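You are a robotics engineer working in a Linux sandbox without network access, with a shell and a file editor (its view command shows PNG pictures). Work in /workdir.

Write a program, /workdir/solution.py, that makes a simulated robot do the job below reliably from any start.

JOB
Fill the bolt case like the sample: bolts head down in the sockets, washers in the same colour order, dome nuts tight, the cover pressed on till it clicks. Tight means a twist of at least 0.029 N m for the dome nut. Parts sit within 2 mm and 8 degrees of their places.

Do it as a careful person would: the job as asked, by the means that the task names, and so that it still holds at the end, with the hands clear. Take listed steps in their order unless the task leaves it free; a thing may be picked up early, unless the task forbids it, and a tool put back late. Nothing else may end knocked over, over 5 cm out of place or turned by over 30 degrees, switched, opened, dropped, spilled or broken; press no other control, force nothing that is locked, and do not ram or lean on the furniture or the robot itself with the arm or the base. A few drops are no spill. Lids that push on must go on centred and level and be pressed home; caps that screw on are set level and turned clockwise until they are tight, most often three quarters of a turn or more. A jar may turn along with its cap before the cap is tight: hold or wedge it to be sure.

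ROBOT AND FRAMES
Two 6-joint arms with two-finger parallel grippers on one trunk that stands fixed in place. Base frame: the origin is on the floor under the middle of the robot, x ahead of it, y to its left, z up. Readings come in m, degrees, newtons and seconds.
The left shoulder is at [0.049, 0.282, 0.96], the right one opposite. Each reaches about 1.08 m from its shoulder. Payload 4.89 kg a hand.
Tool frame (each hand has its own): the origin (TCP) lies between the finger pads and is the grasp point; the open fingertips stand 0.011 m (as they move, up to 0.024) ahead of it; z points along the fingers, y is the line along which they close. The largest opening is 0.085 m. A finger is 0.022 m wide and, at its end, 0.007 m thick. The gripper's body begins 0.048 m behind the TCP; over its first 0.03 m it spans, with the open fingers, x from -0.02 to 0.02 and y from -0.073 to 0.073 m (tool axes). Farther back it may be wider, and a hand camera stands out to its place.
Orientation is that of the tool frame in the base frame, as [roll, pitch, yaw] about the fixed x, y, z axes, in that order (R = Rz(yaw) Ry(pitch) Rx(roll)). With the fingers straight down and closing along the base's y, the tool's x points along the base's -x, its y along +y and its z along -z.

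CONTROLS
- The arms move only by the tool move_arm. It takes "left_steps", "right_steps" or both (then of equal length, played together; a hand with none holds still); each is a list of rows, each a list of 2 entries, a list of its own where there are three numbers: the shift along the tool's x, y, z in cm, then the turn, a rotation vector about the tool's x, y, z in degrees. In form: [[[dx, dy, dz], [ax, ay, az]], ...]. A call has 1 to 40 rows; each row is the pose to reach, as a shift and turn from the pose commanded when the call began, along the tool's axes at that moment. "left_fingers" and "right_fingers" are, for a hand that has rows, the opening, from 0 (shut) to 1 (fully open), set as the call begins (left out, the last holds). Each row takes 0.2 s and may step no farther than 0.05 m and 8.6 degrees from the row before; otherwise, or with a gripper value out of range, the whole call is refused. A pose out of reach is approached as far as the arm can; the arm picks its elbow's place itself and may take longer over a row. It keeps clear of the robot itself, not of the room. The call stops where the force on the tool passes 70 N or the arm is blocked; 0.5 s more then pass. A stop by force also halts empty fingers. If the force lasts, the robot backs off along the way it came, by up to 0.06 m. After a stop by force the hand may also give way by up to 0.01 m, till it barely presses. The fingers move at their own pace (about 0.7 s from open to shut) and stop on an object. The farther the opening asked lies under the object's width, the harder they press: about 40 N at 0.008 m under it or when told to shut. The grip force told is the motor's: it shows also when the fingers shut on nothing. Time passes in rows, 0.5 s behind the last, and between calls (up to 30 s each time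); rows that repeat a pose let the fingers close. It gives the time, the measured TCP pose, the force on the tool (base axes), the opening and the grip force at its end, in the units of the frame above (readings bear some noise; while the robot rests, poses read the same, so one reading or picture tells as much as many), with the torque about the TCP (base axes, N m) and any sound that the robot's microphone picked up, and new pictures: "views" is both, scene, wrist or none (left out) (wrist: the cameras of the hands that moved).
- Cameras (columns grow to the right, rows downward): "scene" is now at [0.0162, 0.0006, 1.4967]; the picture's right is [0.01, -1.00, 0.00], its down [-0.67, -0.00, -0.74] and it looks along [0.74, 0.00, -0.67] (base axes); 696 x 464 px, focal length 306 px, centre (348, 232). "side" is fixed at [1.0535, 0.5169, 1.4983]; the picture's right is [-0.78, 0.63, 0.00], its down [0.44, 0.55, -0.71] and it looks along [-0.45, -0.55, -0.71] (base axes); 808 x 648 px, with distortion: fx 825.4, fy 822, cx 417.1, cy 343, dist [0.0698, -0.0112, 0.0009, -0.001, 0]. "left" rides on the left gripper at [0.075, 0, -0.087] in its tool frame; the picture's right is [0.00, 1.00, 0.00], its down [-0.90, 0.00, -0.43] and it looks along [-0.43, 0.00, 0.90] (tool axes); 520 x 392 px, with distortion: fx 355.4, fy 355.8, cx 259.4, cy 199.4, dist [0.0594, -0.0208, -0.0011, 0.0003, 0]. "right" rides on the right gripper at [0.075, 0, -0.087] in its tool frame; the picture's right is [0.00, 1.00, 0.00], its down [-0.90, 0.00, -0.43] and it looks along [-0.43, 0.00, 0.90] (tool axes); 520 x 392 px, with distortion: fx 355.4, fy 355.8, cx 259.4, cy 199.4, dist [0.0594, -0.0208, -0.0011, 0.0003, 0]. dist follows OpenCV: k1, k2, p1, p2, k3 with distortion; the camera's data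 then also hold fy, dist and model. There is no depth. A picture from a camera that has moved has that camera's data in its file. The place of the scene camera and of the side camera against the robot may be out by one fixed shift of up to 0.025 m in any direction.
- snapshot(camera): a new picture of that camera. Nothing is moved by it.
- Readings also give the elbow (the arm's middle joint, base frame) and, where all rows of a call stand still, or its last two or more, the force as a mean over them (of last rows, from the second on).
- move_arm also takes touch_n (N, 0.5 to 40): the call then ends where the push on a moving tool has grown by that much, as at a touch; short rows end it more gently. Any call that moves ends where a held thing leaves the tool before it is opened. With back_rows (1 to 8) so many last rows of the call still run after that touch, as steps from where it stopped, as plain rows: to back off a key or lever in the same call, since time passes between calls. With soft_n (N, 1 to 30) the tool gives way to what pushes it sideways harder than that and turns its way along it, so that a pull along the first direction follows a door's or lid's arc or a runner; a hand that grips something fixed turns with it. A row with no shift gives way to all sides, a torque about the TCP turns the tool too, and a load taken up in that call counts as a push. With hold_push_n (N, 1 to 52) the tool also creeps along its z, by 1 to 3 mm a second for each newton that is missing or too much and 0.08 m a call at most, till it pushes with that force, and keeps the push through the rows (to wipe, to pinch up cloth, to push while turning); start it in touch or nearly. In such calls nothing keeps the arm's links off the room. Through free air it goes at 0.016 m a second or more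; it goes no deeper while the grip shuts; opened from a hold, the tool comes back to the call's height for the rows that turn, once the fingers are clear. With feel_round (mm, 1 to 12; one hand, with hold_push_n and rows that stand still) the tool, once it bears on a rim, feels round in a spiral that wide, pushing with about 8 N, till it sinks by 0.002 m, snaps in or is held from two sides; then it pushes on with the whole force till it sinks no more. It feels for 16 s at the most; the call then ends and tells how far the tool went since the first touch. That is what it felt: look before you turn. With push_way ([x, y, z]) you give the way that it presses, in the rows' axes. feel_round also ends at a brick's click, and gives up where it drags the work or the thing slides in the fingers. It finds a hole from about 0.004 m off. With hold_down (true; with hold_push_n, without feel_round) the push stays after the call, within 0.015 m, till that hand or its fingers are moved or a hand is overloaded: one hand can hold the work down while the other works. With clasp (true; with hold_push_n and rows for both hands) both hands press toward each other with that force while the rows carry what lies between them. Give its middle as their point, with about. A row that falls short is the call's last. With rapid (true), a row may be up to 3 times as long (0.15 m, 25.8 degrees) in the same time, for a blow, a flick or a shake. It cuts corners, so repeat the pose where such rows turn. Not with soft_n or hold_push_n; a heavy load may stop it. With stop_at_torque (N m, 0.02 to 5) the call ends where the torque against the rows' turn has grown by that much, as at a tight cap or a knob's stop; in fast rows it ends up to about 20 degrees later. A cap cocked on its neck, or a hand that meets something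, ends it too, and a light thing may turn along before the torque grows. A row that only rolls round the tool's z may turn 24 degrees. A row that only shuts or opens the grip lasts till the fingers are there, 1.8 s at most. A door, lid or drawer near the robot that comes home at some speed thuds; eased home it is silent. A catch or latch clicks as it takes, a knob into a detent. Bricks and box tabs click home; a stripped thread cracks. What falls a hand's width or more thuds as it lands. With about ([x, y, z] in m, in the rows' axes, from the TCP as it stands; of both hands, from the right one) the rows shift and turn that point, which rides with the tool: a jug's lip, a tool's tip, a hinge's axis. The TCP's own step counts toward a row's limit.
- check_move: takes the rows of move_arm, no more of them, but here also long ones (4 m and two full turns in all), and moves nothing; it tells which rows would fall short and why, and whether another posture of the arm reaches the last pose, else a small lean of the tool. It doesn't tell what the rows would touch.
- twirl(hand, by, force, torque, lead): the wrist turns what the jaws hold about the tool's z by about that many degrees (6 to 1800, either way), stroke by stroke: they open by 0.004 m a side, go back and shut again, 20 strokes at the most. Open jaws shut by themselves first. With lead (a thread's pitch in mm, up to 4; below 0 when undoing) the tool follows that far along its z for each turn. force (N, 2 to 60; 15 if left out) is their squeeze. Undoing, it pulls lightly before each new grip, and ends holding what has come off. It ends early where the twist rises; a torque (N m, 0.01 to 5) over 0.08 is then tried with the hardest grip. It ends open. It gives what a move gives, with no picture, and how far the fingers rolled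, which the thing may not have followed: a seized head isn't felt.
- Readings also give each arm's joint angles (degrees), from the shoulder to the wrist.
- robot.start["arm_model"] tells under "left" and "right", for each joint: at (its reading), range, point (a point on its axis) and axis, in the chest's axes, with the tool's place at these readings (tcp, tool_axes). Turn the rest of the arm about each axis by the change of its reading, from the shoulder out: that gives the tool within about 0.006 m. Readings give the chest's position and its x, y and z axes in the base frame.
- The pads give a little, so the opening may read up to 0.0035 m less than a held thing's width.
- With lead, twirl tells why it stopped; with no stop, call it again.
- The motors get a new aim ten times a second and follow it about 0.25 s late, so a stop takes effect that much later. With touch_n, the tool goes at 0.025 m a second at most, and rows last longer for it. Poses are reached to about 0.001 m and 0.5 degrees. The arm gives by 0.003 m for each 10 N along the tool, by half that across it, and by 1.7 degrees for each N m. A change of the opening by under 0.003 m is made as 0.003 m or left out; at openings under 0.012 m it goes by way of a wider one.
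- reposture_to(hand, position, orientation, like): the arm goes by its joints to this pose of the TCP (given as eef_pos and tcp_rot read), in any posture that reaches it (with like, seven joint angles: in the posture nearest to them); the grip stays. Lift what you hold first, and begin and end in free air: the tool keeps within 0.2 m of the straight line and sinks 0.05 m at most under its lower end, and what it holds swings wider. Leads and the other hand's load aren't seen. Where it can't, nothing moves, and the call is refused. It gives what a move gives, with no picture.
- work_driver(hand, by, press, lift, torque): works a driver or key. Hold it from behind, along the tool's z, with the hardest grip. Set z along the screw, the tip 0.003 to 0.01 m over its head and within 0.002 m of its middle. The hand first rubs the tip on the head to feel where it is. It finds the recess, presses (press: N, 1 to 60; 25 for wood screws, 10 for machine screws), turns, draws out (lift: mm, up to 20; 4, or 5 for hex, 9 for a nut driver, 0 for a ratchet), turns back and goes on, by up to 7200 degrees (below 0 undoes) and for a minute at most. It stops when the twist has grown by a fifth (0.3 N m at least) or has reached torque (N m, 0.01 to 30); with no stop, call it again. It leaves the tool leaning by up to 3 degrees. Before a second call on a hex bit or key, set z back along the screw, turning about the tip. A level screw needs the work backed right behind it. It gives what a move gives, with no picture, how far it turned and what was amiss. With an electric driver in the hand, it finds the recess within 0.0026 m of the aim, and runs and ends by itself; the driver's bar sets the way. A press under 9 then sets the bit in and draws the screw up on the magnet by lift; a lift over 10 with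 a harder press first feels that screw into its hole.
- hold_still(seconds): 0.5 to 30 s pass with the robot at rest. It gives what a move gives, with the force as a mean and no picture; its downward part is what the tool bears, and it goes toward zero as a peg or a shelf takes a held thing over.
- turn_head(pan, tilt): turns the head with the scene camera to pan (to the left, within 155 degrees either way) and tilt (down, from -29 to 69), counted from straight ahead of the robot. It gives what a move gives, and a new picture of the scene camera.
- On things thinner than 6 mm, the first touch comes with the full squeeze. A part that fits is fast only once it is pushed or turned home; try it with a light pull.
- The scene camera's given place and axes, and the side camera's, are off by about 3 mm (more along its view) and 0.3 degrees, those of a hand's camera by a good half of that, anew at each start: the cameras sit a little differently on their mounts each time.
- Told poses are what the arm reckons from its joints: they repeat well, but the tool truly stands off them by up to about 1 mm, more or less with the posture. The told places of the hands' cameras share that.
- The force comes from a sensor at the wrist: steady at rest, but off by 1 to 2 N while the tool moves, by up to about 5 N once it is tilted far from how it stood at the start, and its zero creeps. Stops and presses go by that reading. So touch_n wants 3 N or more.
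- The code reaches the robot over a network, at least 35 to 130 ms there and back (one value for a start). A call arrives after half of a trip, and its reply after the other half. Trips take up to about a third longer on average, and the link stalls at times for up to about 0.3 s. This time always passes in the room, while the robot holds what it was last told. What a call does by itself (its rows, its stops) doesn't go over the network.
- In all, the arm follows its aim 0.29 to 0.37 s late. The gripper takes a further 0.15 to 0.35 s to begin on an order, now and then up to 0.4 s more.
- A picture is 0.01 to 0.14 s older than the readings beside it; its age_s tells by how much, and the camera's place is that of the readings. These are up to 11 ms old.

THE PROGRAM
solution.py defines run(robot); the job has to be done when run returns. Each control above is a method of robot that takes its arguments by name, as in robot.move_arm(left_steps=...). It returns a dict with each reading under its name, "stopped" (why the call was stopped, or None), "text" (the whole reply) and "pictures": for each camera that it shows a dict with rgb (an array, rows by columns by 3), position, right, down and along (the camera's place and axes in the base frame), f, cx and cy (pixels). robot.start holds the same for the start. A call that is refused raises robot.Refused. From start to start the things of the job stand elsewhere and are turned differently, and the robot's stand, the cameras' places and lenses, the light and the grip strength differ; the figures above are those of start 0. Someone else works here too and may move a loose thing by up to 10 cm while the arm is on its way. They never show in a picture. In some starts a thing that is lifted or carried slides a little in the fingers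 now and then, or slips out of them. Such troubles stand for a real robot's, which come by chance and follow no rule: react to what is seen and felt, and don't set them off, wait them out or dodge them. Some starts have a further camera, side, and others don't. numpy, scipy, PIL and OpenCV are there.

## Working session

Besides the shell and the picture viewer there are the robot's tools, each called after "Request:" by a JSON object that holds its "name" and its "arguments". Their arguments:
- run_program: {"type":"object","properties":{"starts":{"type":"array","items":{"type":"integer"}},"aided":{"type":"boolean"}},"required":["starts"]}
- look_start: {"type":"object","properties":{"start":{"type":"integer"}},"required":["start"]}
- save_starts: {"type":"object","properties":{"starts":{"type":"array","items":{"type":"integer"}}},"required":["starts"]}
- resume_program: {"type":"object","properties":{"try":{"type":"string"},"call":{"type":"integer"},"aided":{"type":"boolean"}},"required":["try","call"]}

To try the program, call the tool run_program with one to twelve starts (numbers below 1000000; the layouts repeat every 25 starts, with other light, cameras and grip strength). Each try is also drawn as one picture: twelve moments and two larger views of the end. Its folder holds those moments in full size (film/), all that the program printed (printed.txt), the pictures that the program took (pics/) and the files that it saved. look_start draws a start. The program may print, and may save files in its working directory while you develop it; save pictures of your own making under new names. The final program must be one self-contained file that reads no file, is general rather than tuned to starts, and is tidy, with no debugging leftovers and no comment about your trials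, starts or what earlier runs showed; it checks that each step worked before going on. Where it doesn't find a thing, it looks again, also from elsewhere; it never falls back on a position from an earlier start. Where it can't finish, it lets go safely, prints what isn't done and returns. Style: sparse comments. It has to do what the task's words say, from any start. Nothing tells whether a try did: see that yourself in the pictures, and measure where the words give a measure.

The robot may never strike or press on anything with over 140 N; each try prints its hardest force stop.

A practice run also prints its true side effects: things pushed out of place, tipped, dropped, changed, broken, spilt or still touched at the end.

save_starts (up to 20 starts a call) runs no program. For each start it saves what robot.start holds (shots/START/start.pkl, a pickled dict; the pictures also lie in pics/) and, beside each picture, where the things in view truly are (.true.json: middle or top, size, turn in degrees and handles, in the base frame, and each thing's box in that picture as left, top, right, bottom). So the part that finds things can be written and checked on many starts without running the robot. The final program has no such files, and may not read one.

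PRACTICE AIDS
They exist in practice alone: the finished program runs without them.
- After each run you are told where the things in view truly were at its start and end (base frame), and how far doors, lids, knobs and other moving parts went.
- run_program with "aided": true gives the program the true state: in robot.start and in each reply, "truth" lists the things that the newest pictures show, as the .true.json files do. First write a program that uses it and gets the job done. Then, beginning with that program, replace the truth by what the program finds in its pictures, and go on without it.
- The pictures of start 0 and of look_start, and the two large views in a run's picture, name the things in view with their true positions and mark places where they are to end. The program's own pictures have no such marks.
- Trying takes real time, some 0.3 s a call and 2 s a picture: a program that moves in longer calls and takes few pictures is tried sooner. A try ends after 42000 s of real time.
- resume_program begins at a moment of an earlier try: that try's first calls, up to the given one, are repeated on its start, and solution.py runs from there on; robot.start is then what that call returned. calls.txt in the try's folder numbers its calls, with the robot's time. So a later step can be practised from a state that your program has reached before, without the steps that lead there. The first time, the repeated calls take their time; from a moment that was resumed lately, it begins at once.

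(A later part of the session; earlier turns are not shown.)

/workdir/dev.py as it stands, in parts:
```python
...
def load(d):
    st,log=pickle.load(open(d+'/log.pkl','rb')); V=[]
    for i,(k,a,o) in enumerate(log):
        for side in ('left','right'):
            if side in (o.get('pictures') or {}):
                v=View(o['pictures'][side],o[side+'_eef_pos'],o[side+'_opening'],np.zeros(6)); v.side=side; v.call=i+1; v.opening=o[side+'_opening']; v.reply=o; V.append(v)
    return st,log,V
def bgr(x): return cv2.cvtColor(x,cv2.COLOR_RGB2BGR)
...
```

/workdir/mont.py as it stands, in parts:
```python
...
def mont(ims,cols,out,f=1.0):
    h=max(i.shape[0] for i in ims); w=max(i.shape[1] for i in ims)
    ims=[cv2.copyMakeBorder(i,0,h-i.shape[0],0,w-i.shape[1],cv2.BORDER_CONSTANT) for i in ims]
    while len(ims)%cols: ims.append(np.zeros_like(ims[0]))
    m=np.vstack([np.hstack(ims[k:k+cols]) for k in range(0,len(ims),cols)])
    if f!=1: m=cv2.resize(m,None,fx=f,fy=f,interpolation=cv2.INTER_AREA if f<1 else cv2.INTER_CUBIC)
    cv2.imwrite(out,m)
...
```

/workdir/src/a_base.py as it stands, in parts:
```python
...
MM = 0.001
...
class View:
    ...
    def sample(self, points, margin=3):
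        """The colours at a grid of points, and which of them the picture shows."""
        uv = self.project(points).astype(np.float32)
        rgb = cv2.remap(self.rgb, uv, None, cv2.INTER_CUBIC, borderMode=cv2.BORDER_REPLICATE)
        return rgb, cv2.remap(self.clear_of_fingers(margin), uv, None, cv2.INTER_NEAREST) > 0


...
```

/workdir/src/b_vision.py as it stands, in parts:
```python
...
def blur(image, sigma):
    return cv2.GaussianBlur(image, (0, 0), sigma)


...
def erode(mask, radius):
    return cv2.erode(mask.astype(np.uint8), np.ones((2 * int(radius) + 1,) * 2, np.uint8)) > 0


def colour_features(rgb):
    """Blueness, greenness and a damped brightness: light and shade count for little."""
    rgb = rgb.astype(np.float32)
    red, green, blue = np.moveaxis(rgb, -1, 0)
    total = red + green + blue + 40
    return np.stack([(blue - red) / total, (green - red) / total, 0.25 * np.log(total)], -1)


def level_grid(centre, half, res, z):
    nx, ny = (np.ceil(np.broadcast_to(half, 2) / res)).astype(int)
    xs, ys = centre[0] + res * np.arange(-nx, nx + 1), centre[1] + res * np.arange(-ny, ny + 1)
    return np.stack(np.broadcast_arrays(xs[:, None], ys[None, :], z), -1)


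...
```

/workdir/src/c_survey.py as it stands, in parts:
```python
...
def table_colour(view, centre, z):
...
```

```bash
cd /workdir && cat src/b_vision.py src/c_survey.py
```

```text
# The things; heights are over the table
SOCKET_YS = 38 * MM * np.array([-1.5, -0.5, 0.5, 1.5])
COLLAR_TOP = 17 * MM
HEAD_HEIGHT, BOLT_HEIGHT, WASHER_HEIGHT, NUT_HEX = 4 * MM, 16 * MM, 6 * MM, 7.4 * MM
COVER_HALF, COVER_HEIGHT, COVER_SEAT = np.array([25 * MM, 84 * MM]), 34 * MM, 7 * MM
SAMPLE_BEHIND, SAMPLE_WASHERS = 95 * MM, 50 * MM


def ring(radius, z, count=24):
    """A level polygon; a hexagon's flats face x."""
    angles = (np.arange(count) + 0.5) * 2 * np.pi / count
    return np.stack([radius * np.cos(angles), radius * np.sin(angles), np.full(count, z)], -1)


def hexagon(flats, z):
    return ring(flats / np.sqrt(3), z, 6)


def hex_faces(flats, z0, z1):
    low, high = hexagon(flats, z0), hexagon(flats, z1)
    return [np.array([low[k - 1], low[k], high[k], high[k - 1]]) for k in range(6)]


def shank(z0, z1):
    return [np.vstack([ring(3 * MM, z0), ring(3 * MM, z1 - 0.8 * MM), ring(2.2 * MM, z1)]), ring(2.2 * MM, z1)]


def dome(radius, z):
    return np.vstack([ring(radius * np.cos(a), z + radius * np.sin(a)) for a in np.linspace(0, 1.5, 7)])


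def cover_rim(z0, z1, width=2.2 * MM):
    (x, y), w = COVER_HALF, width
    bars = [(-x, w - x, -y, y), (x - w, x, -y, y), (-x, x, -y, w - y), (-x, x, y - w, y)]
    return [np.vstack([rectangle(*bar, z0), rectangle(*bar, z1)]) for bar in bars]


@dataclass
class Shape:
    """Convex patches, each of one unknown colour: walls, drawn far to near, then tops in their order."""
    walls: list
    tops: list
    level: float


BOLT = Shape(hex_faces(10 * MM, 0, HEAD_HEIGHT),
             [hexagon(10 * MM, HEAD_HEIGHT)] + shank(HEAD_HEIGHT, BOLT_HEIGHT), 6 * MM)
NUT = Shape(hex_faces(10 * MM, 0, NUT_HEX), [hexagon(10 * MM, NUT_HEX), dome(4.6 * MM, NUT_HEX)], NUT_HEX)
WASHER = Shape([np.vstack([ring(10 * MM, 0, 48), ring(10 * MM, WASHER_HEIGHT - 0.6 * MM, 48)])],
               [ring(9.7 * MM, WASHER_HEIGHT, 48), ring(3.25 * MM, WASHER_HEIGHT)], WASHER_HEIGHT)
SOCKET = Shape([], [hexagon(flats * MM, 0) @ turn("z", 30) for flats in (17.2, 11.1)], 0.0)
COVER = Shape(cover_rim(0, 2.5 * MM), [], 1.5 * MM)


def blur(image, sigma):
    return cv2.GaussianBlur(image, (0, 0), sigma)


def high_pass(image, seen, sigma):
    weight = seen.astype(np.float32)
    return (image - blur(image * weight, sigma) / (blur(weight, sigma) + 1e-3)) * weight


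def erode(mask, radius):
    return cv2.erode(mask.astype(np.uint8), np.ones((2 * int(radius) + 1,) * 2, np.uint8)) > 0


def colour_features(rgb):
    """Blueness, greenness and a damped brightness: light and shade count for little."""
    rgb = rgb.astype(np.float32)
    red, green, blue = np.moveaxis(rgb, -1, 0)
    total = red + green + blue + 40
    return np.stack([(blue - red) / total, (green - red) / total, 0.25 * np.log(total)], -1)


def level_grid(centre, half, res, z):
    nx, ny = (np.ceil(np.broadcast_to(half, 2) / res)).astype(int)
    xs, ys = centre[0] + res * np.arange(-nx, nx + 1), centre[1] + res * np.arange(-ny, ny + 1)
    return np.stack(np.broadcast_arrays(xs[:, None], ys[None, :], z), -1)


def fill(size, corners):
    """The convex hull of (row, column) points, with soft edges."""
    fine = np.zeros((size[0] * 3, size[1] * 3), np.uint8)
    hull = cv2.convexHull(np.round((corners[:, ::-1] * 3 + 1) * 16).astype(np.int32))
    cv2.fillConvexPoly(fine, hull, 255, cv2.LINE_8, 4)
    return cv2.resize(fine, (size[1], size[0]), interpolation=cv2.INTER_AREA).astype(np.float32) / 255


def peak_offset(before, at, after):
    curve = before + after - 2 * at
    return float(np.clip(0.5 * (before - after) / curve, -1, 1)) if curve < 0 else 0.0


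@dataclass
class Fit:
    at: np.ndarray
    yaw: float
    energy: float
    share: float


def patch_masks(view, shape, at, yaw, size, res):
    def placed(patch):
        return at + patch @ turn("z", yaw).T

    walls = sorted(map(placed, shape.walls), key=lambda p: -np.linalg.norm(p.mean(0) - view.at))
    masks = []
    for patch in walls + [placed(top) for top in shape.tops]:
        mask = fill(size, (view.cast(patch, at[2] + shape.level) - at[:2]) / res + np.array(size) // 2)
        masks = [m * (1 - mask) for m in masks] + [mask]
    return [m for m in masks if m.sum() > 4]


def fit_shape(view, shape, at, span, yaws=(0.0,), res=0.2 * MM):
    """Where, within span of at, the shape's patches best explain the edges in the picture."""
    at = np.array(at, float)
    z = at[2] + shape.level
    pixel = np.linalg.norm(at - view.at) / view.focal[0]
    sharp, wide = max(0.75 * pixel / res, 0.6), max(2.5 * pixel / res, 2.0)
    points = np.vstack(shape.walls + shape.tops)
    outline = np.vstack([view.cast(at + points @ turn("z", yaw).T, z) for yaw in yaws]) - at[:2]
    half = np.ceil(np.abs(outline).max(0) / res + 2 * wide).astype(int)
    size, reach = tuple(2 * half + 1), int(np.ceil(span / res)) + 1
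    rgb, seen = view.sample(level_grid(at, (half + reach - 0.5) * res, res, z))
    bands = [high_pass(feature, seen, wide) for feature in cv2.split(colour_features(rgb))]
    scores = []
    for yaw in yaws:
        masks = [blur(m, sharp) for m in patch_masks(view, shape, at, yaw, size, res)]
        basis = np.array([(m - blur(m, wide)).ravel() for m in masks])
        gram = basis @ basis.T
        basis = np.linalg.solve(np.linalg.cholesky(gram + np.eye(len(gram)) * 0.004 * gram.trace()), basis)
        scores.append(sum(cv2.matchTemplate(band, b.reshape(size).astype(np.float32), cv2.TM_CCORR) ** 2
                          for b in basis for band in bands))
    scores = np.array(scores)
    inner = scores[:, 1:-1, 1:-1]
    k, i, j = np.array(np.unravel_index(inner.argmax(), inner.shape)) + [0, 1, 1]
    shift = np.array([i + peak_offset(*scores[k, i - 1:i + 2, j]), j + peak_offset(*scores[k, i, j - 1:j + 2])])
    yaw = float(yaws[k])
    if 0 < k < len(yaws) - 1:
        yaw += peak_offset(*inner[k - 1:k + 2].max((1, 2))) * (yaws[1] - yaws[0])
    support = blur(sum(patch_masks(view, shape, at, yaw, size, res)), wide) > 0.08
    total = sum((band[i:i + size[0], j:j + size[1]][support] ** 2).sum() for band in bands)
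    energy = float(scores[k, i, j])
    return Fit(at + np.append((shift - reach) * res, 0), yaw, energy * res**2 / pixel, energy / (total + 1e-9))


def locate(view, shape, at, span, hexagonal=False, yaw=0.0):
    """A coarse fit, then a fine one."""
    fit = fit_shape(view, shape, at, span, np.arange(0.0, 60, 10) if hexagonal else (yaw,), 0.4 * MM)
    yaws = fit.yaw + np.arange(-10.0, 11, 5) if hexagonal else (yaw,)
    return fit_shape(view, shape, fit.at, 1.0 * MM, yaws)


def table_height(views, centre):
    """The level at which two pictures agree best."""
    levels, agreement = np.arange(0.6, 0.93, 3 * MM), []
    for z in levels:
        samples = [view.sample(level_grid(centre, (0.14, 0.2), 2 * MM, z), 12) for view in views]
        both = samples[0][1] & samples[1][1]
        a, b = (high_pass(colour_features(rgb)[..., 0], both, 3) for rgb, _ in samples)
        agreement.append((a * b).sum() / np.sqrt((a * a).sum() * (b * b).sum() + 1e-9))
    return float(levels[np.argmax(agreement)])


def table_colour(view, centre, z):
    rgb, seen = view.sample(level_grid(centre, (0.12, 0.25), 2 * MM, z), 12)
    colours = colour_features(rgb)[seen][:, :2]
    counts, blue, green = np.histogram2d(*colours.T, bins=40, range=[[-1, 1], [-1, 1]])
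    i, j = np.unravel_index(blur(counts, 1).argmax(), counts.shape)
    near = np.linalg.norm(colours - [blue[i] + 0.025, green[j] + 0.025], axis=1) < 0.15
    return np.median(colours[near], axis=0)


def calibrate(views, centre, z, wood):
    """The camera's place on its mount, by making the table's grain agree between pictures."""
    state = np.append(views[0].mount, z)
    prior = np.diag(1 / np.array([2, 2, 2, 4, 4, 4, 0.1]) ** 2) / MM**2
    for res in np.array([2, 2, 1.2, 1.2, 0.7, 0.7, 0.45, 0.45]) * MM:
        grid = level_grid(centre, 0.085, res, state[6])
        grains, masks, moves = [], [], []
        for view in views:
            rgb, seen = view.sample(grid, 12)
            features = colour_features(rgb)
            plain = np.linalg.norm(blur(features, 1)[..., :2] - wood, axis=-1) < 0.22
            mask = erode(seen, 2) & erode(plain, 3 * MM / res + 1)
            grain = high_pass(blur(features[..., 2], 1.2), mask, 4)
            grains.append(grain / np.sqrt(blur(grain**2, 8) + 1e-5))
            masks.append(erode(mask, 3))
        grains, masks = np.array(grains), np.array(masks)
        mean = (grains * masks).sum(0) / np.maximum(masks.sum(0), 1)
        slope = np.stack(np.gradient(mean, res), -1)
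        used = masks.sum(0) >= 3
        points, slope, weight = grid[used], slope[used], masks[:, used].astype(float)
        for view in views:
            at, axes, columns = view.at, view.axes, []
            for nudge in np.eye(7) * 1e-5:
                view.set_mount(state[:6] + nudge[:6])
                rays = (points + UP * nudge[6] - view.at) @ view.axes @ axes.T
                view.set_mount(state[:6])
                columns.append(((view.cast(at + rays, state[6]) - points[:, :2]) * slope).sum(1) / 1e-5)
            moves.append(np.stack(columns, -1))
        moves, error = np.array(moves), grains[:, used] - mean[used]
        moves -= (moves * weight[..., None]).sum(0) / weight.sum(0)[:, None]
        weight /= 1 + error**2
        weight *= len(views) / ((weight * (slope**2).sum(1)).sum() * (0.1 * MM) ** 2)
        moves, error, weight = moves.reshape(-1, 7), error.ravel(), weight.ravel()
        pull = prior @ (state - np.append(np.zeros(6), z)) + moves.T @ (weight * error)
        state = state - np.linalg.solve(prior + moves.T @ (moves * weight[:, None]), pull)
        for view in views:
            view.set_mount(state[:6])
    mismatch = np.average(error**2, weights=weight > 0)
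    return state[:6], mismatch


@dataclass
class Block:
    """An upright box or, with no corners, a cylinder; at is the middle of its foot."""
    at: np.ndarray
    yaw: float
    half: np.ndarray
    height: float
    rounding: float = 0.0

    def distance(self, points):
        local = (points - self.at) @ turn("z", self.yaw)
        side = np.linalg.norm(np.maximum(np.abs(local[..., :2]) - self.half, 0), axis=-1) - self.rounding
        return np.hypot(np.maximum(side, 0), np.maximum(local[..., 2] - self.height, 0))

    def hides(self, view, points, margin):
        x, y = self.half + self.rounding + margin
        corners = np.vstack([rectangle(-x, x, -y, y, 0), rectangle(-x, x, -y, y, self.height)])
        outline = view.cast(self.at + corners @ turn("z", self.yaw).T, points[0, 2])
        hull = cv2.convexHull((outline / MM).astype(np.float32))
        return np.array([cv2.pointPolygonTest(hull, tuple(p[:2] / MM), False) >= 0 for p in points])


def best_row(score, grid, yaws):
    """The place and yaw at which four spots, spaced like the sockets, score best together."""
    res = grid[1, 0, 0] - grid[0, 0, 0]
    best = (-np.inf, None, 0.0)
    for yaw in yaws:
        steps = [turn("z", yaw)[:2, 1] * y / res for y in SOCKET_YS]
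        spots = np.array([cv2.warpAffine(score, np.float32([[1, 0, -dy], [0, 1, -dx]]), score.shape[::-1])
                          for dx, dy in steps])
        total = (spots.mean(0) + spots.min(0)) / 2
        if total.max() > best[0]:
            best = (total.max(), grid.reshape(-1, 3)[total.argmax()], float(yaw))
    return best


def annulus(inner, outer, size, res):
    radius = np.linalg.norm(level_grid((0, 0), size, res, 0.0), axis=-1)
    return ((radius >= inner) & (radius <= outer)).astype(np.float32)


def find_tray(view, z):
    """The middle of the row of light collars on the dark tray, and its yaw."""
    res = 0.8 * MM
    grid = level_grid(view.at[:2] + [0.19, 0], (0.22, 0.3), res, z + COLLAR_TOP)
    rgb, seen = view.sample(grid)
    features = colour_features(rgb)
    collar = blur(annulus(5.8 * MM, 9 * MM, 10.5 * MM, res), 1)
    padded = np.pad(features[..., 2], len(collar) // 2, mode="edge")
    score = cv2.matchTemplate(padded, collar, cv2.TM_CCOEFF_NORMED)
    grey = np.linalg.norm(blur(features[..., :2], 6), axis=-1) < 0.2
    quality, at, yaw = best_row(blur(score * grey * erode(seen, 10), 1), grid, np.arange(-30, 30.1, 1))
    if quality < 0.3:
        return None
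    return fit_tray(view, at - UP * COLLAR_TOP, yaw)


def fit_tray(view, at, yaw, span=3 * MM):
    """The tray's place and yaw from its four collars; their spacing gives the distance."""
    for _ in range(2):
        along = turn("z", yaw)[:, 1]
        fits = [locate(view, SOCKET, at + along * y + UP * COLLAR_TOP, span, yaw=yaw) for y in SOCKET_YS]
        if min(fit.share for fit in fits) < 0.4:
            return None
        spots = np.array([fit.at for fit in fits])
        along = SOCKET_YS @ spots / (SOCKET_YS @ SOCKET_YS)
        at = view.at + (spots.mean(0) - view.at) / np.linalg.norm(along) - UP * COLLAR_TOP
        yaw = np.degrees(np.arctan2(-along[0], along[1]))
    return at, yaw


def hue(rgb):
    red, green, blue = np.asarray(rgb, float)
    return np.degrees(np.arctan2(np.sqrt(3) * (green - blue), 2 * red - green - blue))


def ring_colour(view, centre, radii):
    rgb, seen = view.sample(centre + np.array([ring(r, 0) for r in radii]))
    return rgb[seen].astype(float)


def read_sample(view, expected, yaw):
    """The sample's place and the hues of its washers, in the order of the sockets."""
    res = 0.6 * MM
    grid = level_grid(expected, (0.05, 0.13), res, expected[2] + SAMPLE_WASHERS)
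    rgb, seen = view.sample(grid)
    chroma = blur(colour_features(rgb)[..., :2], 1)
    inside, outside = annulus(6.5 * MM, 9 * MM, 16 * MM, res), annulus(12 * MM, 15 * MM, 16 * MM, res)
    inside, outside = (cv2.filter2D(chroma, -1, kernel / kernel.sum()) for kernel in (inside, outside))
    score = (np.linalg.norm(inside - outside, axis=-1) - np.linalg.norm(outside, axis=-1) / 2) * erode(seen, 5)
    quality, at, yaw = best_row(score, grid, yaw + np.arange(-6, 6.1, 2))
    hues = []
    for y in SOCKET_YS:
        colours = ring_colour(view, at + turn("z", yaw)[:, 1] * y, (7 * MM, 8 * MM, 9 * MM))
        if quality < 0.03 or len(colours) < 30:
            return None
        vivid = np.ptp(colours, axis=1)
        hues.append(hue(np.median(colours[vivid >= np.median(vivid)], axis=0)))
    return at - UP * SAMPLE_WASHERS, hues


def strangeness(view, grid, wood):
    """How far each place's colour is from the table's, and where the picture shows it."""
    rgb, seen = view.sample(grid, 10)
    return np.linalg.norm(colour_features(rgb)[..., :2] - wood, axis=-1), seen


def disc(radius):
    return cv2.getStructuringElement(cv2.MORPH_ELLIPSE, (2 * int(radius) + 1,) * 2)


def find_cover(view, centre, half, z, wood, fixtures):
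    """The rim of the clear cover: a thin line all round a rectangle."""
    res = 1.2 * MM
    grid = level_grid(centre, half, res, z + COVER.level)
    odd, seen = strangeness(view, grid, wood)
    for block in fixtures:
        seen &= block.distance(grid) > 2 * MM
    line = cv2.morphologyEx(blur(odd, 0.6), cv2.MORPH_TOPHAT, disc(3))
    line = blur(np.minimum(line, 0.2) * erode(seen, 1), 0.8)
    x, y = COVER_HALF - 1.1 * MM
    sides = [np.linspace([s * x, -y], [s * x, y], 30) for s in (-1, 1)]
    sides += [np.linspace([-x, s * y], [x, s * y], 12) for s in (-1, 1)]
    pad = int(0.09 / res)
    padded, (rows, cols) = np.pad(line, pad), line.shape
    best = (0.0, None, 0.0)
    for yaw in np.arange(-90, 90, 1.5):
        means = [sum(padded[i:i + rows, j:j + cols] for i, j in pad + np.round(
            side @ turn("z", yaw)[:2, :2].T / res).astype(int)) / len(side) for side in sides]
        total = np.prod(means, axis=0) ** 0.25
        if total.max() > best[0]:
            best = (total.max(), grid.reshape(-1, 3)[total.argmax()] - UP * COVER.level, yaw)
    if best[0] < 0.05:
        return None
    fit = fit_shape(view, COVER, best[1], 3 * MM, best[2] + np.arange(-1.5, 1.6, 0.5), 0.45 * MM)
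    fit.energy = best[0]
    return fit


@dataclass(eq=False)
class Part:
    kind: str
    at: np.ndarray
    yaw: float
    share: float
    range: float
    hue: float = 0.0

    def block(self):
        if self.kind == "cover":
            return Block(self.at, self.yaw, COVER_HALF, COVER_HEIGHT)
        radius, height = (10 * MM, WASHER_HEIGHT) if self.kind == "washer" else (6 * MM, BOLT_HEIGHT)
        return Block(self.at, 0.0, np.zeros(2), height, radius)


SHAPES = {"bolt": BOLT, "nut": NUT, "washer": WASHER, "cover": COVER}


def identify(view, at, span, kinds):
    """The kind of part that fits best near at."""
    fits = {kind: locate(view, SHAPES[kind], at, span, kind != "washer") for kind in kinds}
    kind = max(fits, key=lambda k: fits[k].share)
    fit = fits[kind]
    part = Part(kind, fit.at, fit.yaw, fit.share, np.linalg.norm(fit.at - view.at))
    if kind == "washer":
        colours = ring_colour(view, fit.at + UP * WASHER_HEIGHT, (5.5 * MM, 7.5 * MM))
        part.hue = hue(np.median(colours, axis=0)) if len(colours) else 0.0
    return part


def find_parts(view, centre, half, z, wood, fixtures):
    """The bolts, nuts and washers that stand free on the table."""
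    res = 1.0 * MM
    grid = level_grid(centre, np.add(half, 0.025), res, z + 6 * MM)
    odd, seen = strangeness(view, grid, wood)
    odd = blur(odd * seen, 1)
    raised = odd - cv2.morphologyEx(odd, cv2.MORPH_OPEN, disc(14))
    blobs = blur(cv2.morphologyEx(cv2.morphologyEx(raised, cv2.MORPH_CLOSE, disc(4)), cv2.MORPH_OPEN, disc(2)), 3)
    around = annulus(15 * MM, 18 * MM, 18 * MM, res)
    bare = cv2.filter2D(((odd < 0.25) & seen).astype(np.float32), -1, around / around.sum())
    peaks = (blobs == cv2.dilate(blobs, disc(10))) & (blobs > 0.1) & (bare > 0.5) & erode(seen, 9)
    peaks &= (np.abs(grid[..., :2] - centre[:2]) <= half).all(-1)
    spots, parts = grid[peaks], []
    for block in fixtures:
        spots = spots[~block.hides(view, spots, 0.0)] if len(spots) else spots
    for spot in spots:
        colour = np.median(ring_colour(view, spot, (3 * MM, 4.5 * MM, 6 * MM)), axis=0)
        odd_hue = abs(wrap(hue(colour) - hue(wood_rgb(wood)), 360)) > 18
        kinds = ["washer"] if odd_hue and np.ptp(colour) > 0.45 * colour.max() else ["bolt", "nut"]
        part = identify(view, spot - UP * 6 * MM, 4 * MM, kinds)
        if part.share > (0.45 if part.kind == "washer" else 0.58) and all(np.linalg.norm(part.at - other.at) > 8 * MM for other in parts):
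            parts.append(part)
    return parts


def wood_rgb(wood):
    return np.array([0.0, wood[1], wood[0]])
```

```bash
cd /workdir && cat src/d_plan.py src/e_job.py exp.py harness.py mk.sh dev.py
```

```text
# By kind: the width between the pads, the opening before the grip, the fingertips' height over the part's foot
GRIPS = {"bolt": (6 * MM, 20 * MM, 6 * MM), "washer": (20 * MM, 30 * MM, 1.2 * MM),
         "nut": (10 * MM, 20 * MM, 1.5 * MM), "cover": (50 * MM, 66 * MM, 16 * MM)}
LOOK_RISE = 40 * MM


def grip_pose(kind, at, yaw, lean):
    """The pose that holds an upright part whose foot is at; leaning, it sits nearer the lower corner."""
    width, _, height = GRIPS[kind]
    axes = tool_axes(yaw, lean)
    aside = 0.0 if kind == "cover" else np.clip(lean * 0.4, -5, 5) * MM
    sine = np.sin(np.radians(lean))
    edge = at + UP * (height + 11 * MM * abs(sine) - aside * sine)
    return edge - axes @ [aside, 0, tip_depth(width)], axes


def hand_points(opening):
    """Points on the outside of the fingers, the gripper's body and its camera, in the tool frame."""
    lumps = [pair for sections in finger_sections(opening) for pair in itertools.pairwise(sections)]
    lumps.append([rectangle(0.045, 0.1, -0.03, 0.03, z) for z in (-0.068, -0.12)])
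    lumps.append([rectangle(-0.038, 0.038, -0.038, 0.038, z) for z in (-0.062, -0.1)])
    points = []
    for low, high in lumps:
        for corners in np.linspace(low, high, 4):
            points += [np.linspace(corners[k - 1], corners[k], 4, endpoint=False) for k in range(4)]
    return np.vstack(points)


def clearance(pose, opening_points, blocks):
    points = pose[0] + opening_points @ pose[1].T
    near = [block for block in blocks if np.linalg.norm(block.at[:2] - pose[0][:2]) < 0.12 + block.half.max()]
    return min([block.distance(points).min() for block in near], default=1.0)


def pose_costs(arm, kind, at, yaws, lean, blocks, rise=LOOK_RISE):
    """For each yaw, how awkward it is to hold a part there; infinite where it can't be done."""
    points, costs = hand_points(GRIPS[kind][1]), []
    for yaw in yaws:
        tcp, axes = grip_pose(kind, at, yaw, lean)
        stretch, heading = arm.posture(tcp + UP * rise, axes)
        if stretch > STRETCH_LIMIT or abs(yaw - heading) > 135 or abs(yaw) > 170:
            costs.append(np.inf)
            continue
        room = min(clearance((tcp + UP * up, axes), points, blocks) for up in (0, rise / 2))
        tight = max(0, 1 - room / (9 * MM))
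        costs.append(np.inf if room < 1.5 * MM else abs(yaw - heading) / 15 + 30 * tight**2)
    return np.array(costs)


@dataclass
class Plan:
    cost: float
    arm: Arm
    lean: float
    pick_yaw: float
    place_yaw: float


def plan_carry(arm, part, goal, goal_yaw, blocks, leans):
    """The best way for an arm to take a part and set it down upright at the goal."""
    if part.kind == "cover":
        picks = part.yaw + 90 + np.arange(-360, 181, 180)
        places = goal_yaw + np.array([-90, 90])
    else:
        step = 60 if part.kind == "nut" else 15
        picks = wrap(part.yaw + 30, step) + np.arange(-180, 181, step)
        places = wrap(goal_yaw + 30, 15) + np.arange(-180, 181, 15)
    apart = places[None, :] - picks[:, None]
    pairing = np.abs(apart) / 60
    if part.kind == "bolt" and goal_yaw is not None:
        pairing[np.abs(wrap(part.yaw + apart - goal_yaw, 60)) > 1] = np.inf
    best = Plan(np.inf, arm, 0, 0, 0)
    for lean in leans:
        if abs(lean) < best.cost:
            costs = pose_costs(arm, part.kind, part.at, picks, lean, blocks)[:, None] + pairing + abs(lean)
            if np.isfinite(costs).any():
                costs = costs + pose_costs(arm, part.kind, goal, places, lean, blocks, 25 * MM)
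            i, j = np.unravel_index(costs.argmin(), costs.shape)
            if costs[i, j] < best.cost:
                best = Plan(costs[i, j], arm, lean, picks[i], places[j])
    return best


TRAVEL_HEIGHT = 0.118
# Places to look at, from the tray; the later ones are used only while something is missing
SURVEY = {"right": [(-0.12, -0.12), (-0.01, -0.17), (-0.12, 0.0), (0.07, -0.19), (-0.06, -0.26), (-0.17, -0.1)],
          "left": [(-0.12, 0.19), (-0.01, 0.22), (-0.12, 0.36), (-0.01, 0.38), (0.07, 0.22), (-0.17, 0.1)]}


class Job:
    def __init__(self, robot):
        self.robot = robot
        self.arms = [Arm(robot, "right"), Arm(robot, "left")]
        self.out = set(self.arms)
        self.parts = []

    # Moving about

    def park(self, arm):
        if arm in self.out:
            home = arm.base + [0.48, 0, 0.1]
            arm.travel(home, tool_axes(0), min(home[2], arm.aim[2] + 0.12))
            self.out.discard(arm)

    def call(self, arm):
        for other in self.arms:
            if other is not arm:
                self.park(other)
        self.out.add(arm)

    def go(self, arm, tcp, axes, opening=None, look=False):
        self.call(arm)
        arm.travel(tcp, axes, self.table + TRAVEL_HEIGHT, opening, views="wrist" if look else "none")
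        return arm.view() if look else None

    def look_at(self, arm, target, distance, yaw=0.0, lean=0.0):
        """A picture with the open hand pointing at the target, leaned outward as far as its reach needs."""
        across = np.cross(target - arm.base, UP)
        for outward in range(0, 46, 3):
            axes = rotmat(outward * across / np.linalg.norm(across)) @ tool_axes(yaw, lean)
            tcp = target - axes[:, 2] * distance
            tcp[2] = max(tcp[2], self.table + 0.095)
            if arm.reaches(tcp, axes):
                return self.go(arm, tcp, axes, FULL_OPENING, look=True)
        raise Trouble(f"the {arm.side} arm can't get a view of {np.round(target, 2)}")

    def from_tray(self, x, y):
        return self.tray + turn("z", self.tray_yaw) @ [x, y, 0]

    def fixtures(self):
        return [Block(self.tray, self.tray_yaw, np.array([34, 110]) * MM, 8 * MM),
                Block(self.tray, self.tray_yaw, np.array([26, 85]) * MM, 13 * MM),
                Block(self.sample, self.tray_yaw, np.array([28, 90]) * MM, 68 * MM)]

    def blocks(self, but=None):
        return self.fixtures() + [part.block() for part in self.parts if part is not but]

    # Finding things

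    def find_case(self):
        for arm, ys in zip(self.arms * 2, [(-0.07, 0.04), (0.2, 0.09), (-0.25, -0.16), (0.0, 0.1)]):
            self.call(arm)
            views = []
            for y in ys:
                arm.travel(arm.base * [0, 0, 1] + [0.68, y, 0.11], tool_axes(0, 10), 0.0, FULL_OPENING,
                           views="wrist")
                views.append(arm.view())
            z = table_height(views, (0.82, np.mean(ys)))
            for view in views:
                if found := find_tray(view, z):
                    self.tray, self.tray_yaw = found
                    self.table = self.tray[2]
                    arm.wood = table_colour(view, self.tray, self.table)
                    self.sample = self.from_tray(SAMPLE_BEHIND, 0)
                    return
        raise Trouble("the tray was not found")

    def read_colours(self):
        """The hues of the sample's washers, socket by socket."""
        arms = sorted(self.arms, key=lambda arm: np.linalg.norm(arm.base - self.tray))
        for distance, arm in itertools.product((0.17, 0.13, 0.22), arms):
            view = self.look_at(arm, self.from_tray(0.04, 0), distance)
            if found := read_sample(view, self.sample, self.tray_yaw):
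                gaps = [abs(wrap(a - b, 360)) for a, b in itertools.combinations(found[1], 2)]
                if min(gaps) > 15:
                    self.sample, self.hues = found
                    return
        raise Trouble("the sample's colours could not be read")

    def note(self, part):
        """Takes a sighting into the list of loose parts; the nearest view counts."""
        for old in list(self.parts):
            both_covers = old.kind == part.kind == "cover"
            if both_covers or (np.linalg.norm(old.at[:2] - part.at[:2]) < 10 * MM and "cover" not in (
                    old.kind, part.kind)):
                self.parts.remove(old)
        self.parts.append(part)

    def scan(self, arm, x, y):
        target = self.from_tray(x, y)
        view = self.look_at(arm, target, 0.2, lean=6)
        arm.wood = table_colour(view, self.from_tray(-0.02, y), self.table)
        centre, half = self.from_tray(0, y), (0.2, 0.25)
        for part in find_parts(view, centre, half, self.table, arm.wood, self.fixtures()):
            self.note(part)
        if fit := find_cover(view, centre, half, self.table, arm.wood, self.fixtures()):
            if fit.share > 0.5:
                self.note(Part("cover", fit.at, fit.yaw, fit.share, 0.0))

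    def free_spot(self, near, room):
        """The nearest bare place on the table."""
        spots = level_grid(near, 0.12, 10 * MM, self.table).reshape(-1, 3)
        local = (spots - self.tray) @ turn("z", self.tray_yaw)
        spots = spots[(np.abs(local[:, 0] + 0.02) < 0.11) & (np.abs(local[:, 1] - 0.05) < 0.28)]
        gaps = np.min([block.distance(spots) for block in self.blocks()], axis=0)
        return spots[np.argmin(np.linalg.norm(spots - near, axis=1) + 10 * np.maximum(room - gaps, 0))]

    def calibrate(self, arm):
        """Feels the table's height, then finds how the hand's camera sits from pictures all round."""
        spot = self.free_spot(self.from_tray(-0.08, arm.sign * 0.17), 0.04)
        heading = arm.posture(spot, tool_axes(0))[1]
        tcp = spot + UP * tip_depth(0.02)
        self.go(arm, tcp + UP * 12 * MM, tool_axes(heading), 0.02)
        if not arm.move(tcp - UP * 10 * MM, step=3 * MM, touch_n=3)["stopped"]:
            raise Trouble("the table was not felt")
        arm.table = arm.tcp[2] - tip_depth(arm.opening)
        spot[2] = arm.table
        views = [self.look_at(arm, spot, distance, heading + yaw, lean) for yaw, lean, distance in
                 [(-110, 0, 0.1), (-55, 0, 0.1), (0, 0, 0.1), (0, 18, 0.11), (0, 0, 0.17), (55, 0, 0.1),
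                  (110, 0, 0.1)]]
        arm.wood = table_colour(views[4], spot, arm.table)
        arm.mount, mismatch = calibrate(views, spot, arm.table, arm.wood)
        print(arm.side, "table", arm.table, "mount", arm.mount * 1000, mismatch)
        view = self.look_at(arm, self.tray, 0.1, arm.posture(self.tray, tool_axes(0))[1] / 2)
        arm.tray, arm.tray_yaw = fit_tray(view, self.tray, self.tray_yaw, 6 * MM)
        print("  tray", arm.tray, arm.tray_yaw)

    def survey(self):
        self.find_case()
        self.read_colours()
        print(self.tray, self.tray_yaw, self.sample, self.hues)
        for arm in self.arms:
            for x, y in SURVEY[arm.side][:2]:
                self.scan(arm, x, y)
            self.calibrate(arm)
        for p in self.parts:
            print(p)
def run(robot):
    np.set_printoptions(suppress=True,precision=4,linewidth=170)
    job=Job(robot); job.survey()

# ---- dev harness
import pickle as _pk, time as _tm
class _Rec:
    def __init__(s,r): s._r=r; s.log=[]; s.start=r.start; s.Refused=r.Refused; s.n=0
    def __getattr__(s,k):
        f=getattr(s._r,k)
        def g(**a):
            o=f(**a); s.n+=1
            s.log.append((k,a,{x:y for x,y in o.items()}))
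            return o
        return g
_run=run
def run(robot):
    global REC
    REC=r=_Rec(robot)
    try: _run(r)
    finally:
        st={k:v for k,v in robot.start.items() if k!='pictures'}
        _pk.dump((st,r.log),open('log.pkl','wb'))
cat src/*.py exp.py harness.py > solution.py
import glob,pickle,json,sys,time
src=''.join(open(f).read()+'\n' for f in sorted(glob.glob('/workdir/src/*.py')))
exec(compile(src,'src','exec'))
from mont import mont
np.set_printoptions(suppress=True,precision=4,linewidth=170)
def load(d):
    st,log=pickle.load(open(d+'/log.pkl','rb')); V=[]
    for i,(k,a,o) in enumerate(log):
        for side in ('left','right'):
            if side in (o.get('pictures') or {}):
                v=View(o['pictures'][side],o[side+'_eef_pos'],o[side+'_opening'],np.zeros(6)); v.side=side; v.call=i+1; v.opening=o[side+'_opening']; v.reply=o; V.append(v)
    return st,log,V
def bgr(x): return cv2.cvtColor(x,cv2.COLOR_RGB2BGR)
def truth(s):
    th={}
    for f in glob.glob(f'/workdir/shots/{s%25}/pics/*.true.json'):
        for t in json.load(open(f))['things']: th[(t['name'],tuple(t['centre']))]=t
    return list(th.values())
```

```bash
cd /workdir && ls runs runs/007_start17 && cat runs/007_start17/printed.txt && cat > t3.py <<'E'
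from dev import *
st,log,V=load('runs/007_start17')
for i,v in enumerate(V): print(i,v.side,v.call,v.tcp)
R=[v for v in V if v.side=='right']
mont([bgr(v.rgb) for v in R[-8:]],4,'v/a.png',0.8)
E
python t3.py; cat mont.py
```

```text
runs:
003_start0
004_start0
005_start0
006_start11
006_start13
006_start15
006_start17
006_start18
006_start19
006_start3
006_start5
007_start0
007_start17

runs/007_start17:
calls.txt
film
film.png
log.pkl
pics
printed.txt
solution.py
[0.8997 0.0958 0.8003] 0.053247199147104005 [0.9911 0.0941 0.8003] [np.float64(143.766384390825), np.float64(-101.1058973175244), np.float64(-2.5961067404363076), np.float64(-136.62717419188323)]
right table 0.7996724542649871 mount [-4.8728 -1.1525  2.0379  6.1648  4.8982  2.9713] 0.3862570396488121
  tray [0.9043 0.0971 0.7987] -0.06232054865555594
left table 0.7989724542649871 mount [ 0.3319  0.953  -1.1471 -0.0819 -0.6727  0.3348] 0.07213341033245163
  tray [0.8991 0.0944 0.7988] -0.0381378192201896
Part(kind='nut', at=array([ 0.9277, -0.0404,  0.8003]), yaw=np.float64(49.39898498356342), share=np.float32(0.5869378), range=np.float64(0.376276206563467), hue=0.0)
Part(kind='cover', at=array([0.8194, 0.0813, 0.8003]), yaw=np.float64(-2.23712220788002), share=np.float32(0.65229136), range=0.0, hue=0.0)
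Part(kind='bolt', at=array([ 0.8306, -0.0782,  0.8003]), yaw=np.float64(3.0161000788211823), share=np.float32(0.69951737), range=np.float64(0.28044670177302444), hue=0.0)
Part(kind='nut', at=array([ 0.8468, -0.0385,  0.8003]), yaw=np.float64(10.284800194203854), share=np.float32(0.62100935), range=np.float64(0.28563250417640396), hue=0.0)
Part(kind='nut', at=array([ 0.9798, -0.0293,  0.8003]), yaw=np.float64(-5.494144447147846), share=np.float32(0.58194333), range=np.float64(0.3410915419485897), hue=0.0)
Part(kind='bolt', at=array([0.7744, 0.2535, 0.8003]), yaw=np.float64(20.698582772165537), share=np.float32(0.85905236), range=np.float64(0.2964745979121197), hue=0.0)
Part(kind='washer', at=array([0.8175, 0.249 , 0.8003]), yaw=0.0, share=np.float32(0.6996828), range=np.float64(0.2874593066849524), hue=np.float64(0.3802212429373908))
Part(kind='washer', at=array([0.8852, 0.3056, 0.8003]), yaw=0.0, share=np.float32(0.7995922), range=np.float64(0.29541070568315725), hue=np.float64(-87.9589049886529))
Part(kind='bolt', at=array([0.8949, 0.4302, 0.8003]), yaw=np.float64(-4.359360113739967), share=np.float32(0.8463666), range=np.float64(0.31966308113878694), hue=0.0)
Part(kind='washer', at=array([0.895 , 0.2465, 0.8003]), yaw=0.0, share=np.float32(0.82480097), range=np.float64(0.3067578520679238), hue=np.float64(143.52983909283776))
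Part(kind='washer', at=array([0.931 , 0.3681, 0.8003]), yaw=0.0, share=np.float32(0.81433725), range=np.float64(0.31805415345397536), hue=np.float64(-138.77470538045938))
Part(kind='bolt', at=array([0.9645, 0.2836, 0.8003]), yaw=np.float64(13.534446842968464), share=np.float32(0.7819812), range=np.float64(0.33234584747307316), hue=0.0)
Part(kind='bolt', at=array([1.0006, 0.2117, 0.8003]), yaw=np.float64(52.91354477405548), share=np.float32(0.8290638), range=np.float64(0.3669267539097312), hue=0.0)
0 right 2 [ 0.6802 -0.0704  1.0704]
1 right 3 [0.6799 0.0402 1.0701]
2 left 5 [0.9155 0.1055 0.9688]
3 right 7 [ 0.7583 -0.0237  0.9995]
4 right 8 [ 0.8692 -0.0736  0.9985]
5 right 11 [ 0.7902 -0.0546  0.8999]
6 right 12 [ 0.7899 -0.0544  0.8995]
7 right 13 [ 0.7896 -0.0543  0.8999]
8 right 14 [ 0.7575 -0.0642  0.9037]
9 right 15 [ 0.7897 -0.0541  0.9698]
10 right 16 [ 0.7899 -0.0543  0.9001]
11 right 17 [ 0.7897 -0.0542  0.9   ]
12 right 18 [0.878  0.082  0.8967]
13 left 20 [0.7584 0.2856 0.9989]
14 left 21 [0.8682 0.3162 0.9991]
15 left 24 [0.7994 0.2957 0.8989]
16 left 25 [0.7994 0.2958 0.8988]
17 left 26 [0.7994 0.2957 0.8992]
18 left 27 [0.7651 0.295  0.9041]
19 left 28 [0.8    0.2952 0.9694]
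20 left 29 [0.7992 0.296  0.8987]
21 left 30 [0.7996 0.296  0.899 ]
22 left 31 [0.8951 0.0978 0.9001]
import sys,cv2,numpy as np
def mont(ims,cols,out,f=1.0):
    h=max(i.shape[0] for i in ims); w=max(i.shape[1] for i in ims)
    ims=[cv2.copyMakeBorder(i,0,h-i.shape[0],0,w-i.shape[1],cv2.BORDER_CONSTANT) for i in ims]
    while len(ims)%cols: ims.append(np.zeros_like(ims[0]))
    m=np.vstack([np.hstack(ims[k:k+cols]) for k in range(0,len(ims),cols)])
    if f!=1: m=cv2.resize(m,None,fx=f,fy=f,interpolation=cv2.INTER_AREA if f<1 else cv2.INTER_CUBIC)
    cv2.imwrite(out,m)
if __name__=='__main__':
    mont([cv2.imread(f) for f in sys.argv[4:]],int(sys.argv[2]),sys.argv[1],float(sys.argv[3]))
```

View /workdir/v/a.png

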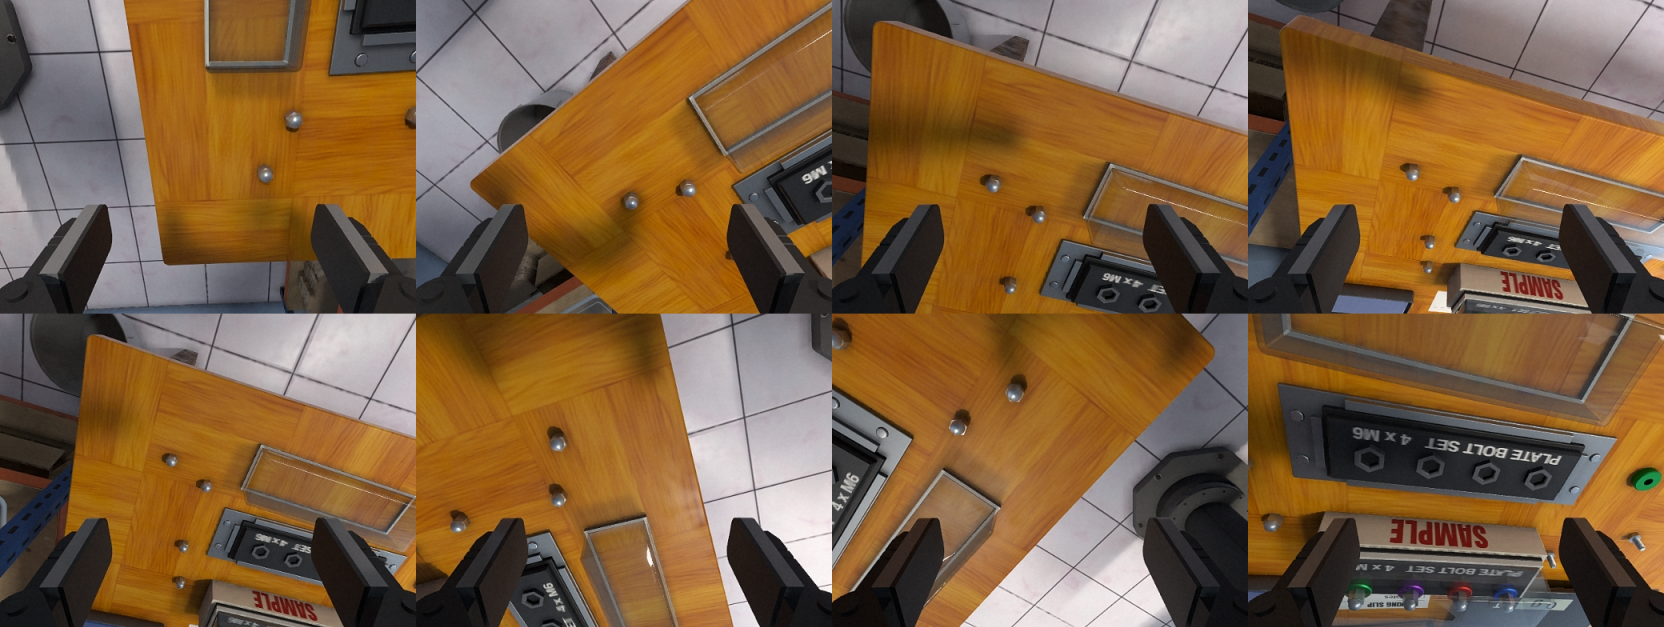

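```bash
cd /workdir && cat > t3.py <<'E'
from dev import *
st,log,V=load('runs/007_start17')
views=V[5:12]
spot=np.array([0.79,-0.0543,0.7997])
wood=table_colour(views[4],spot,spot[2]); print(wood)
for v in views: print(table_colour(v,spot,spot[2]))
ims=[]
res=0.6*MM
for view in views:
    grid=level_grid(spot,0.085,res,spot[2])
    rgb, seen = view.sample(grid, 12)
    features = colour_features(rgb)
    plain = np.linalg.norm(blur(features, 1)[..., :2] - wood, axis=-1) < 0.22
    mask = erode(seen, 2) & erode(plain, 3 * MM / res + 1)
    im=bgr(rgb); im[~mask]//=3
    ims.append(im)
mont(ims,4,'v/a.png',1.3)
E
python t3.py
```

```text
[-0.0069 -0.0133]
[ 0.02   -0.0022]
[-0.437  -0.1915]
[-0.4201 -0.1877]
[-0.4167 -0.1887]
[-0.0069 -0.0133]
[-0.3672 -0.1658]
[-0.0065 -0.0102]
```

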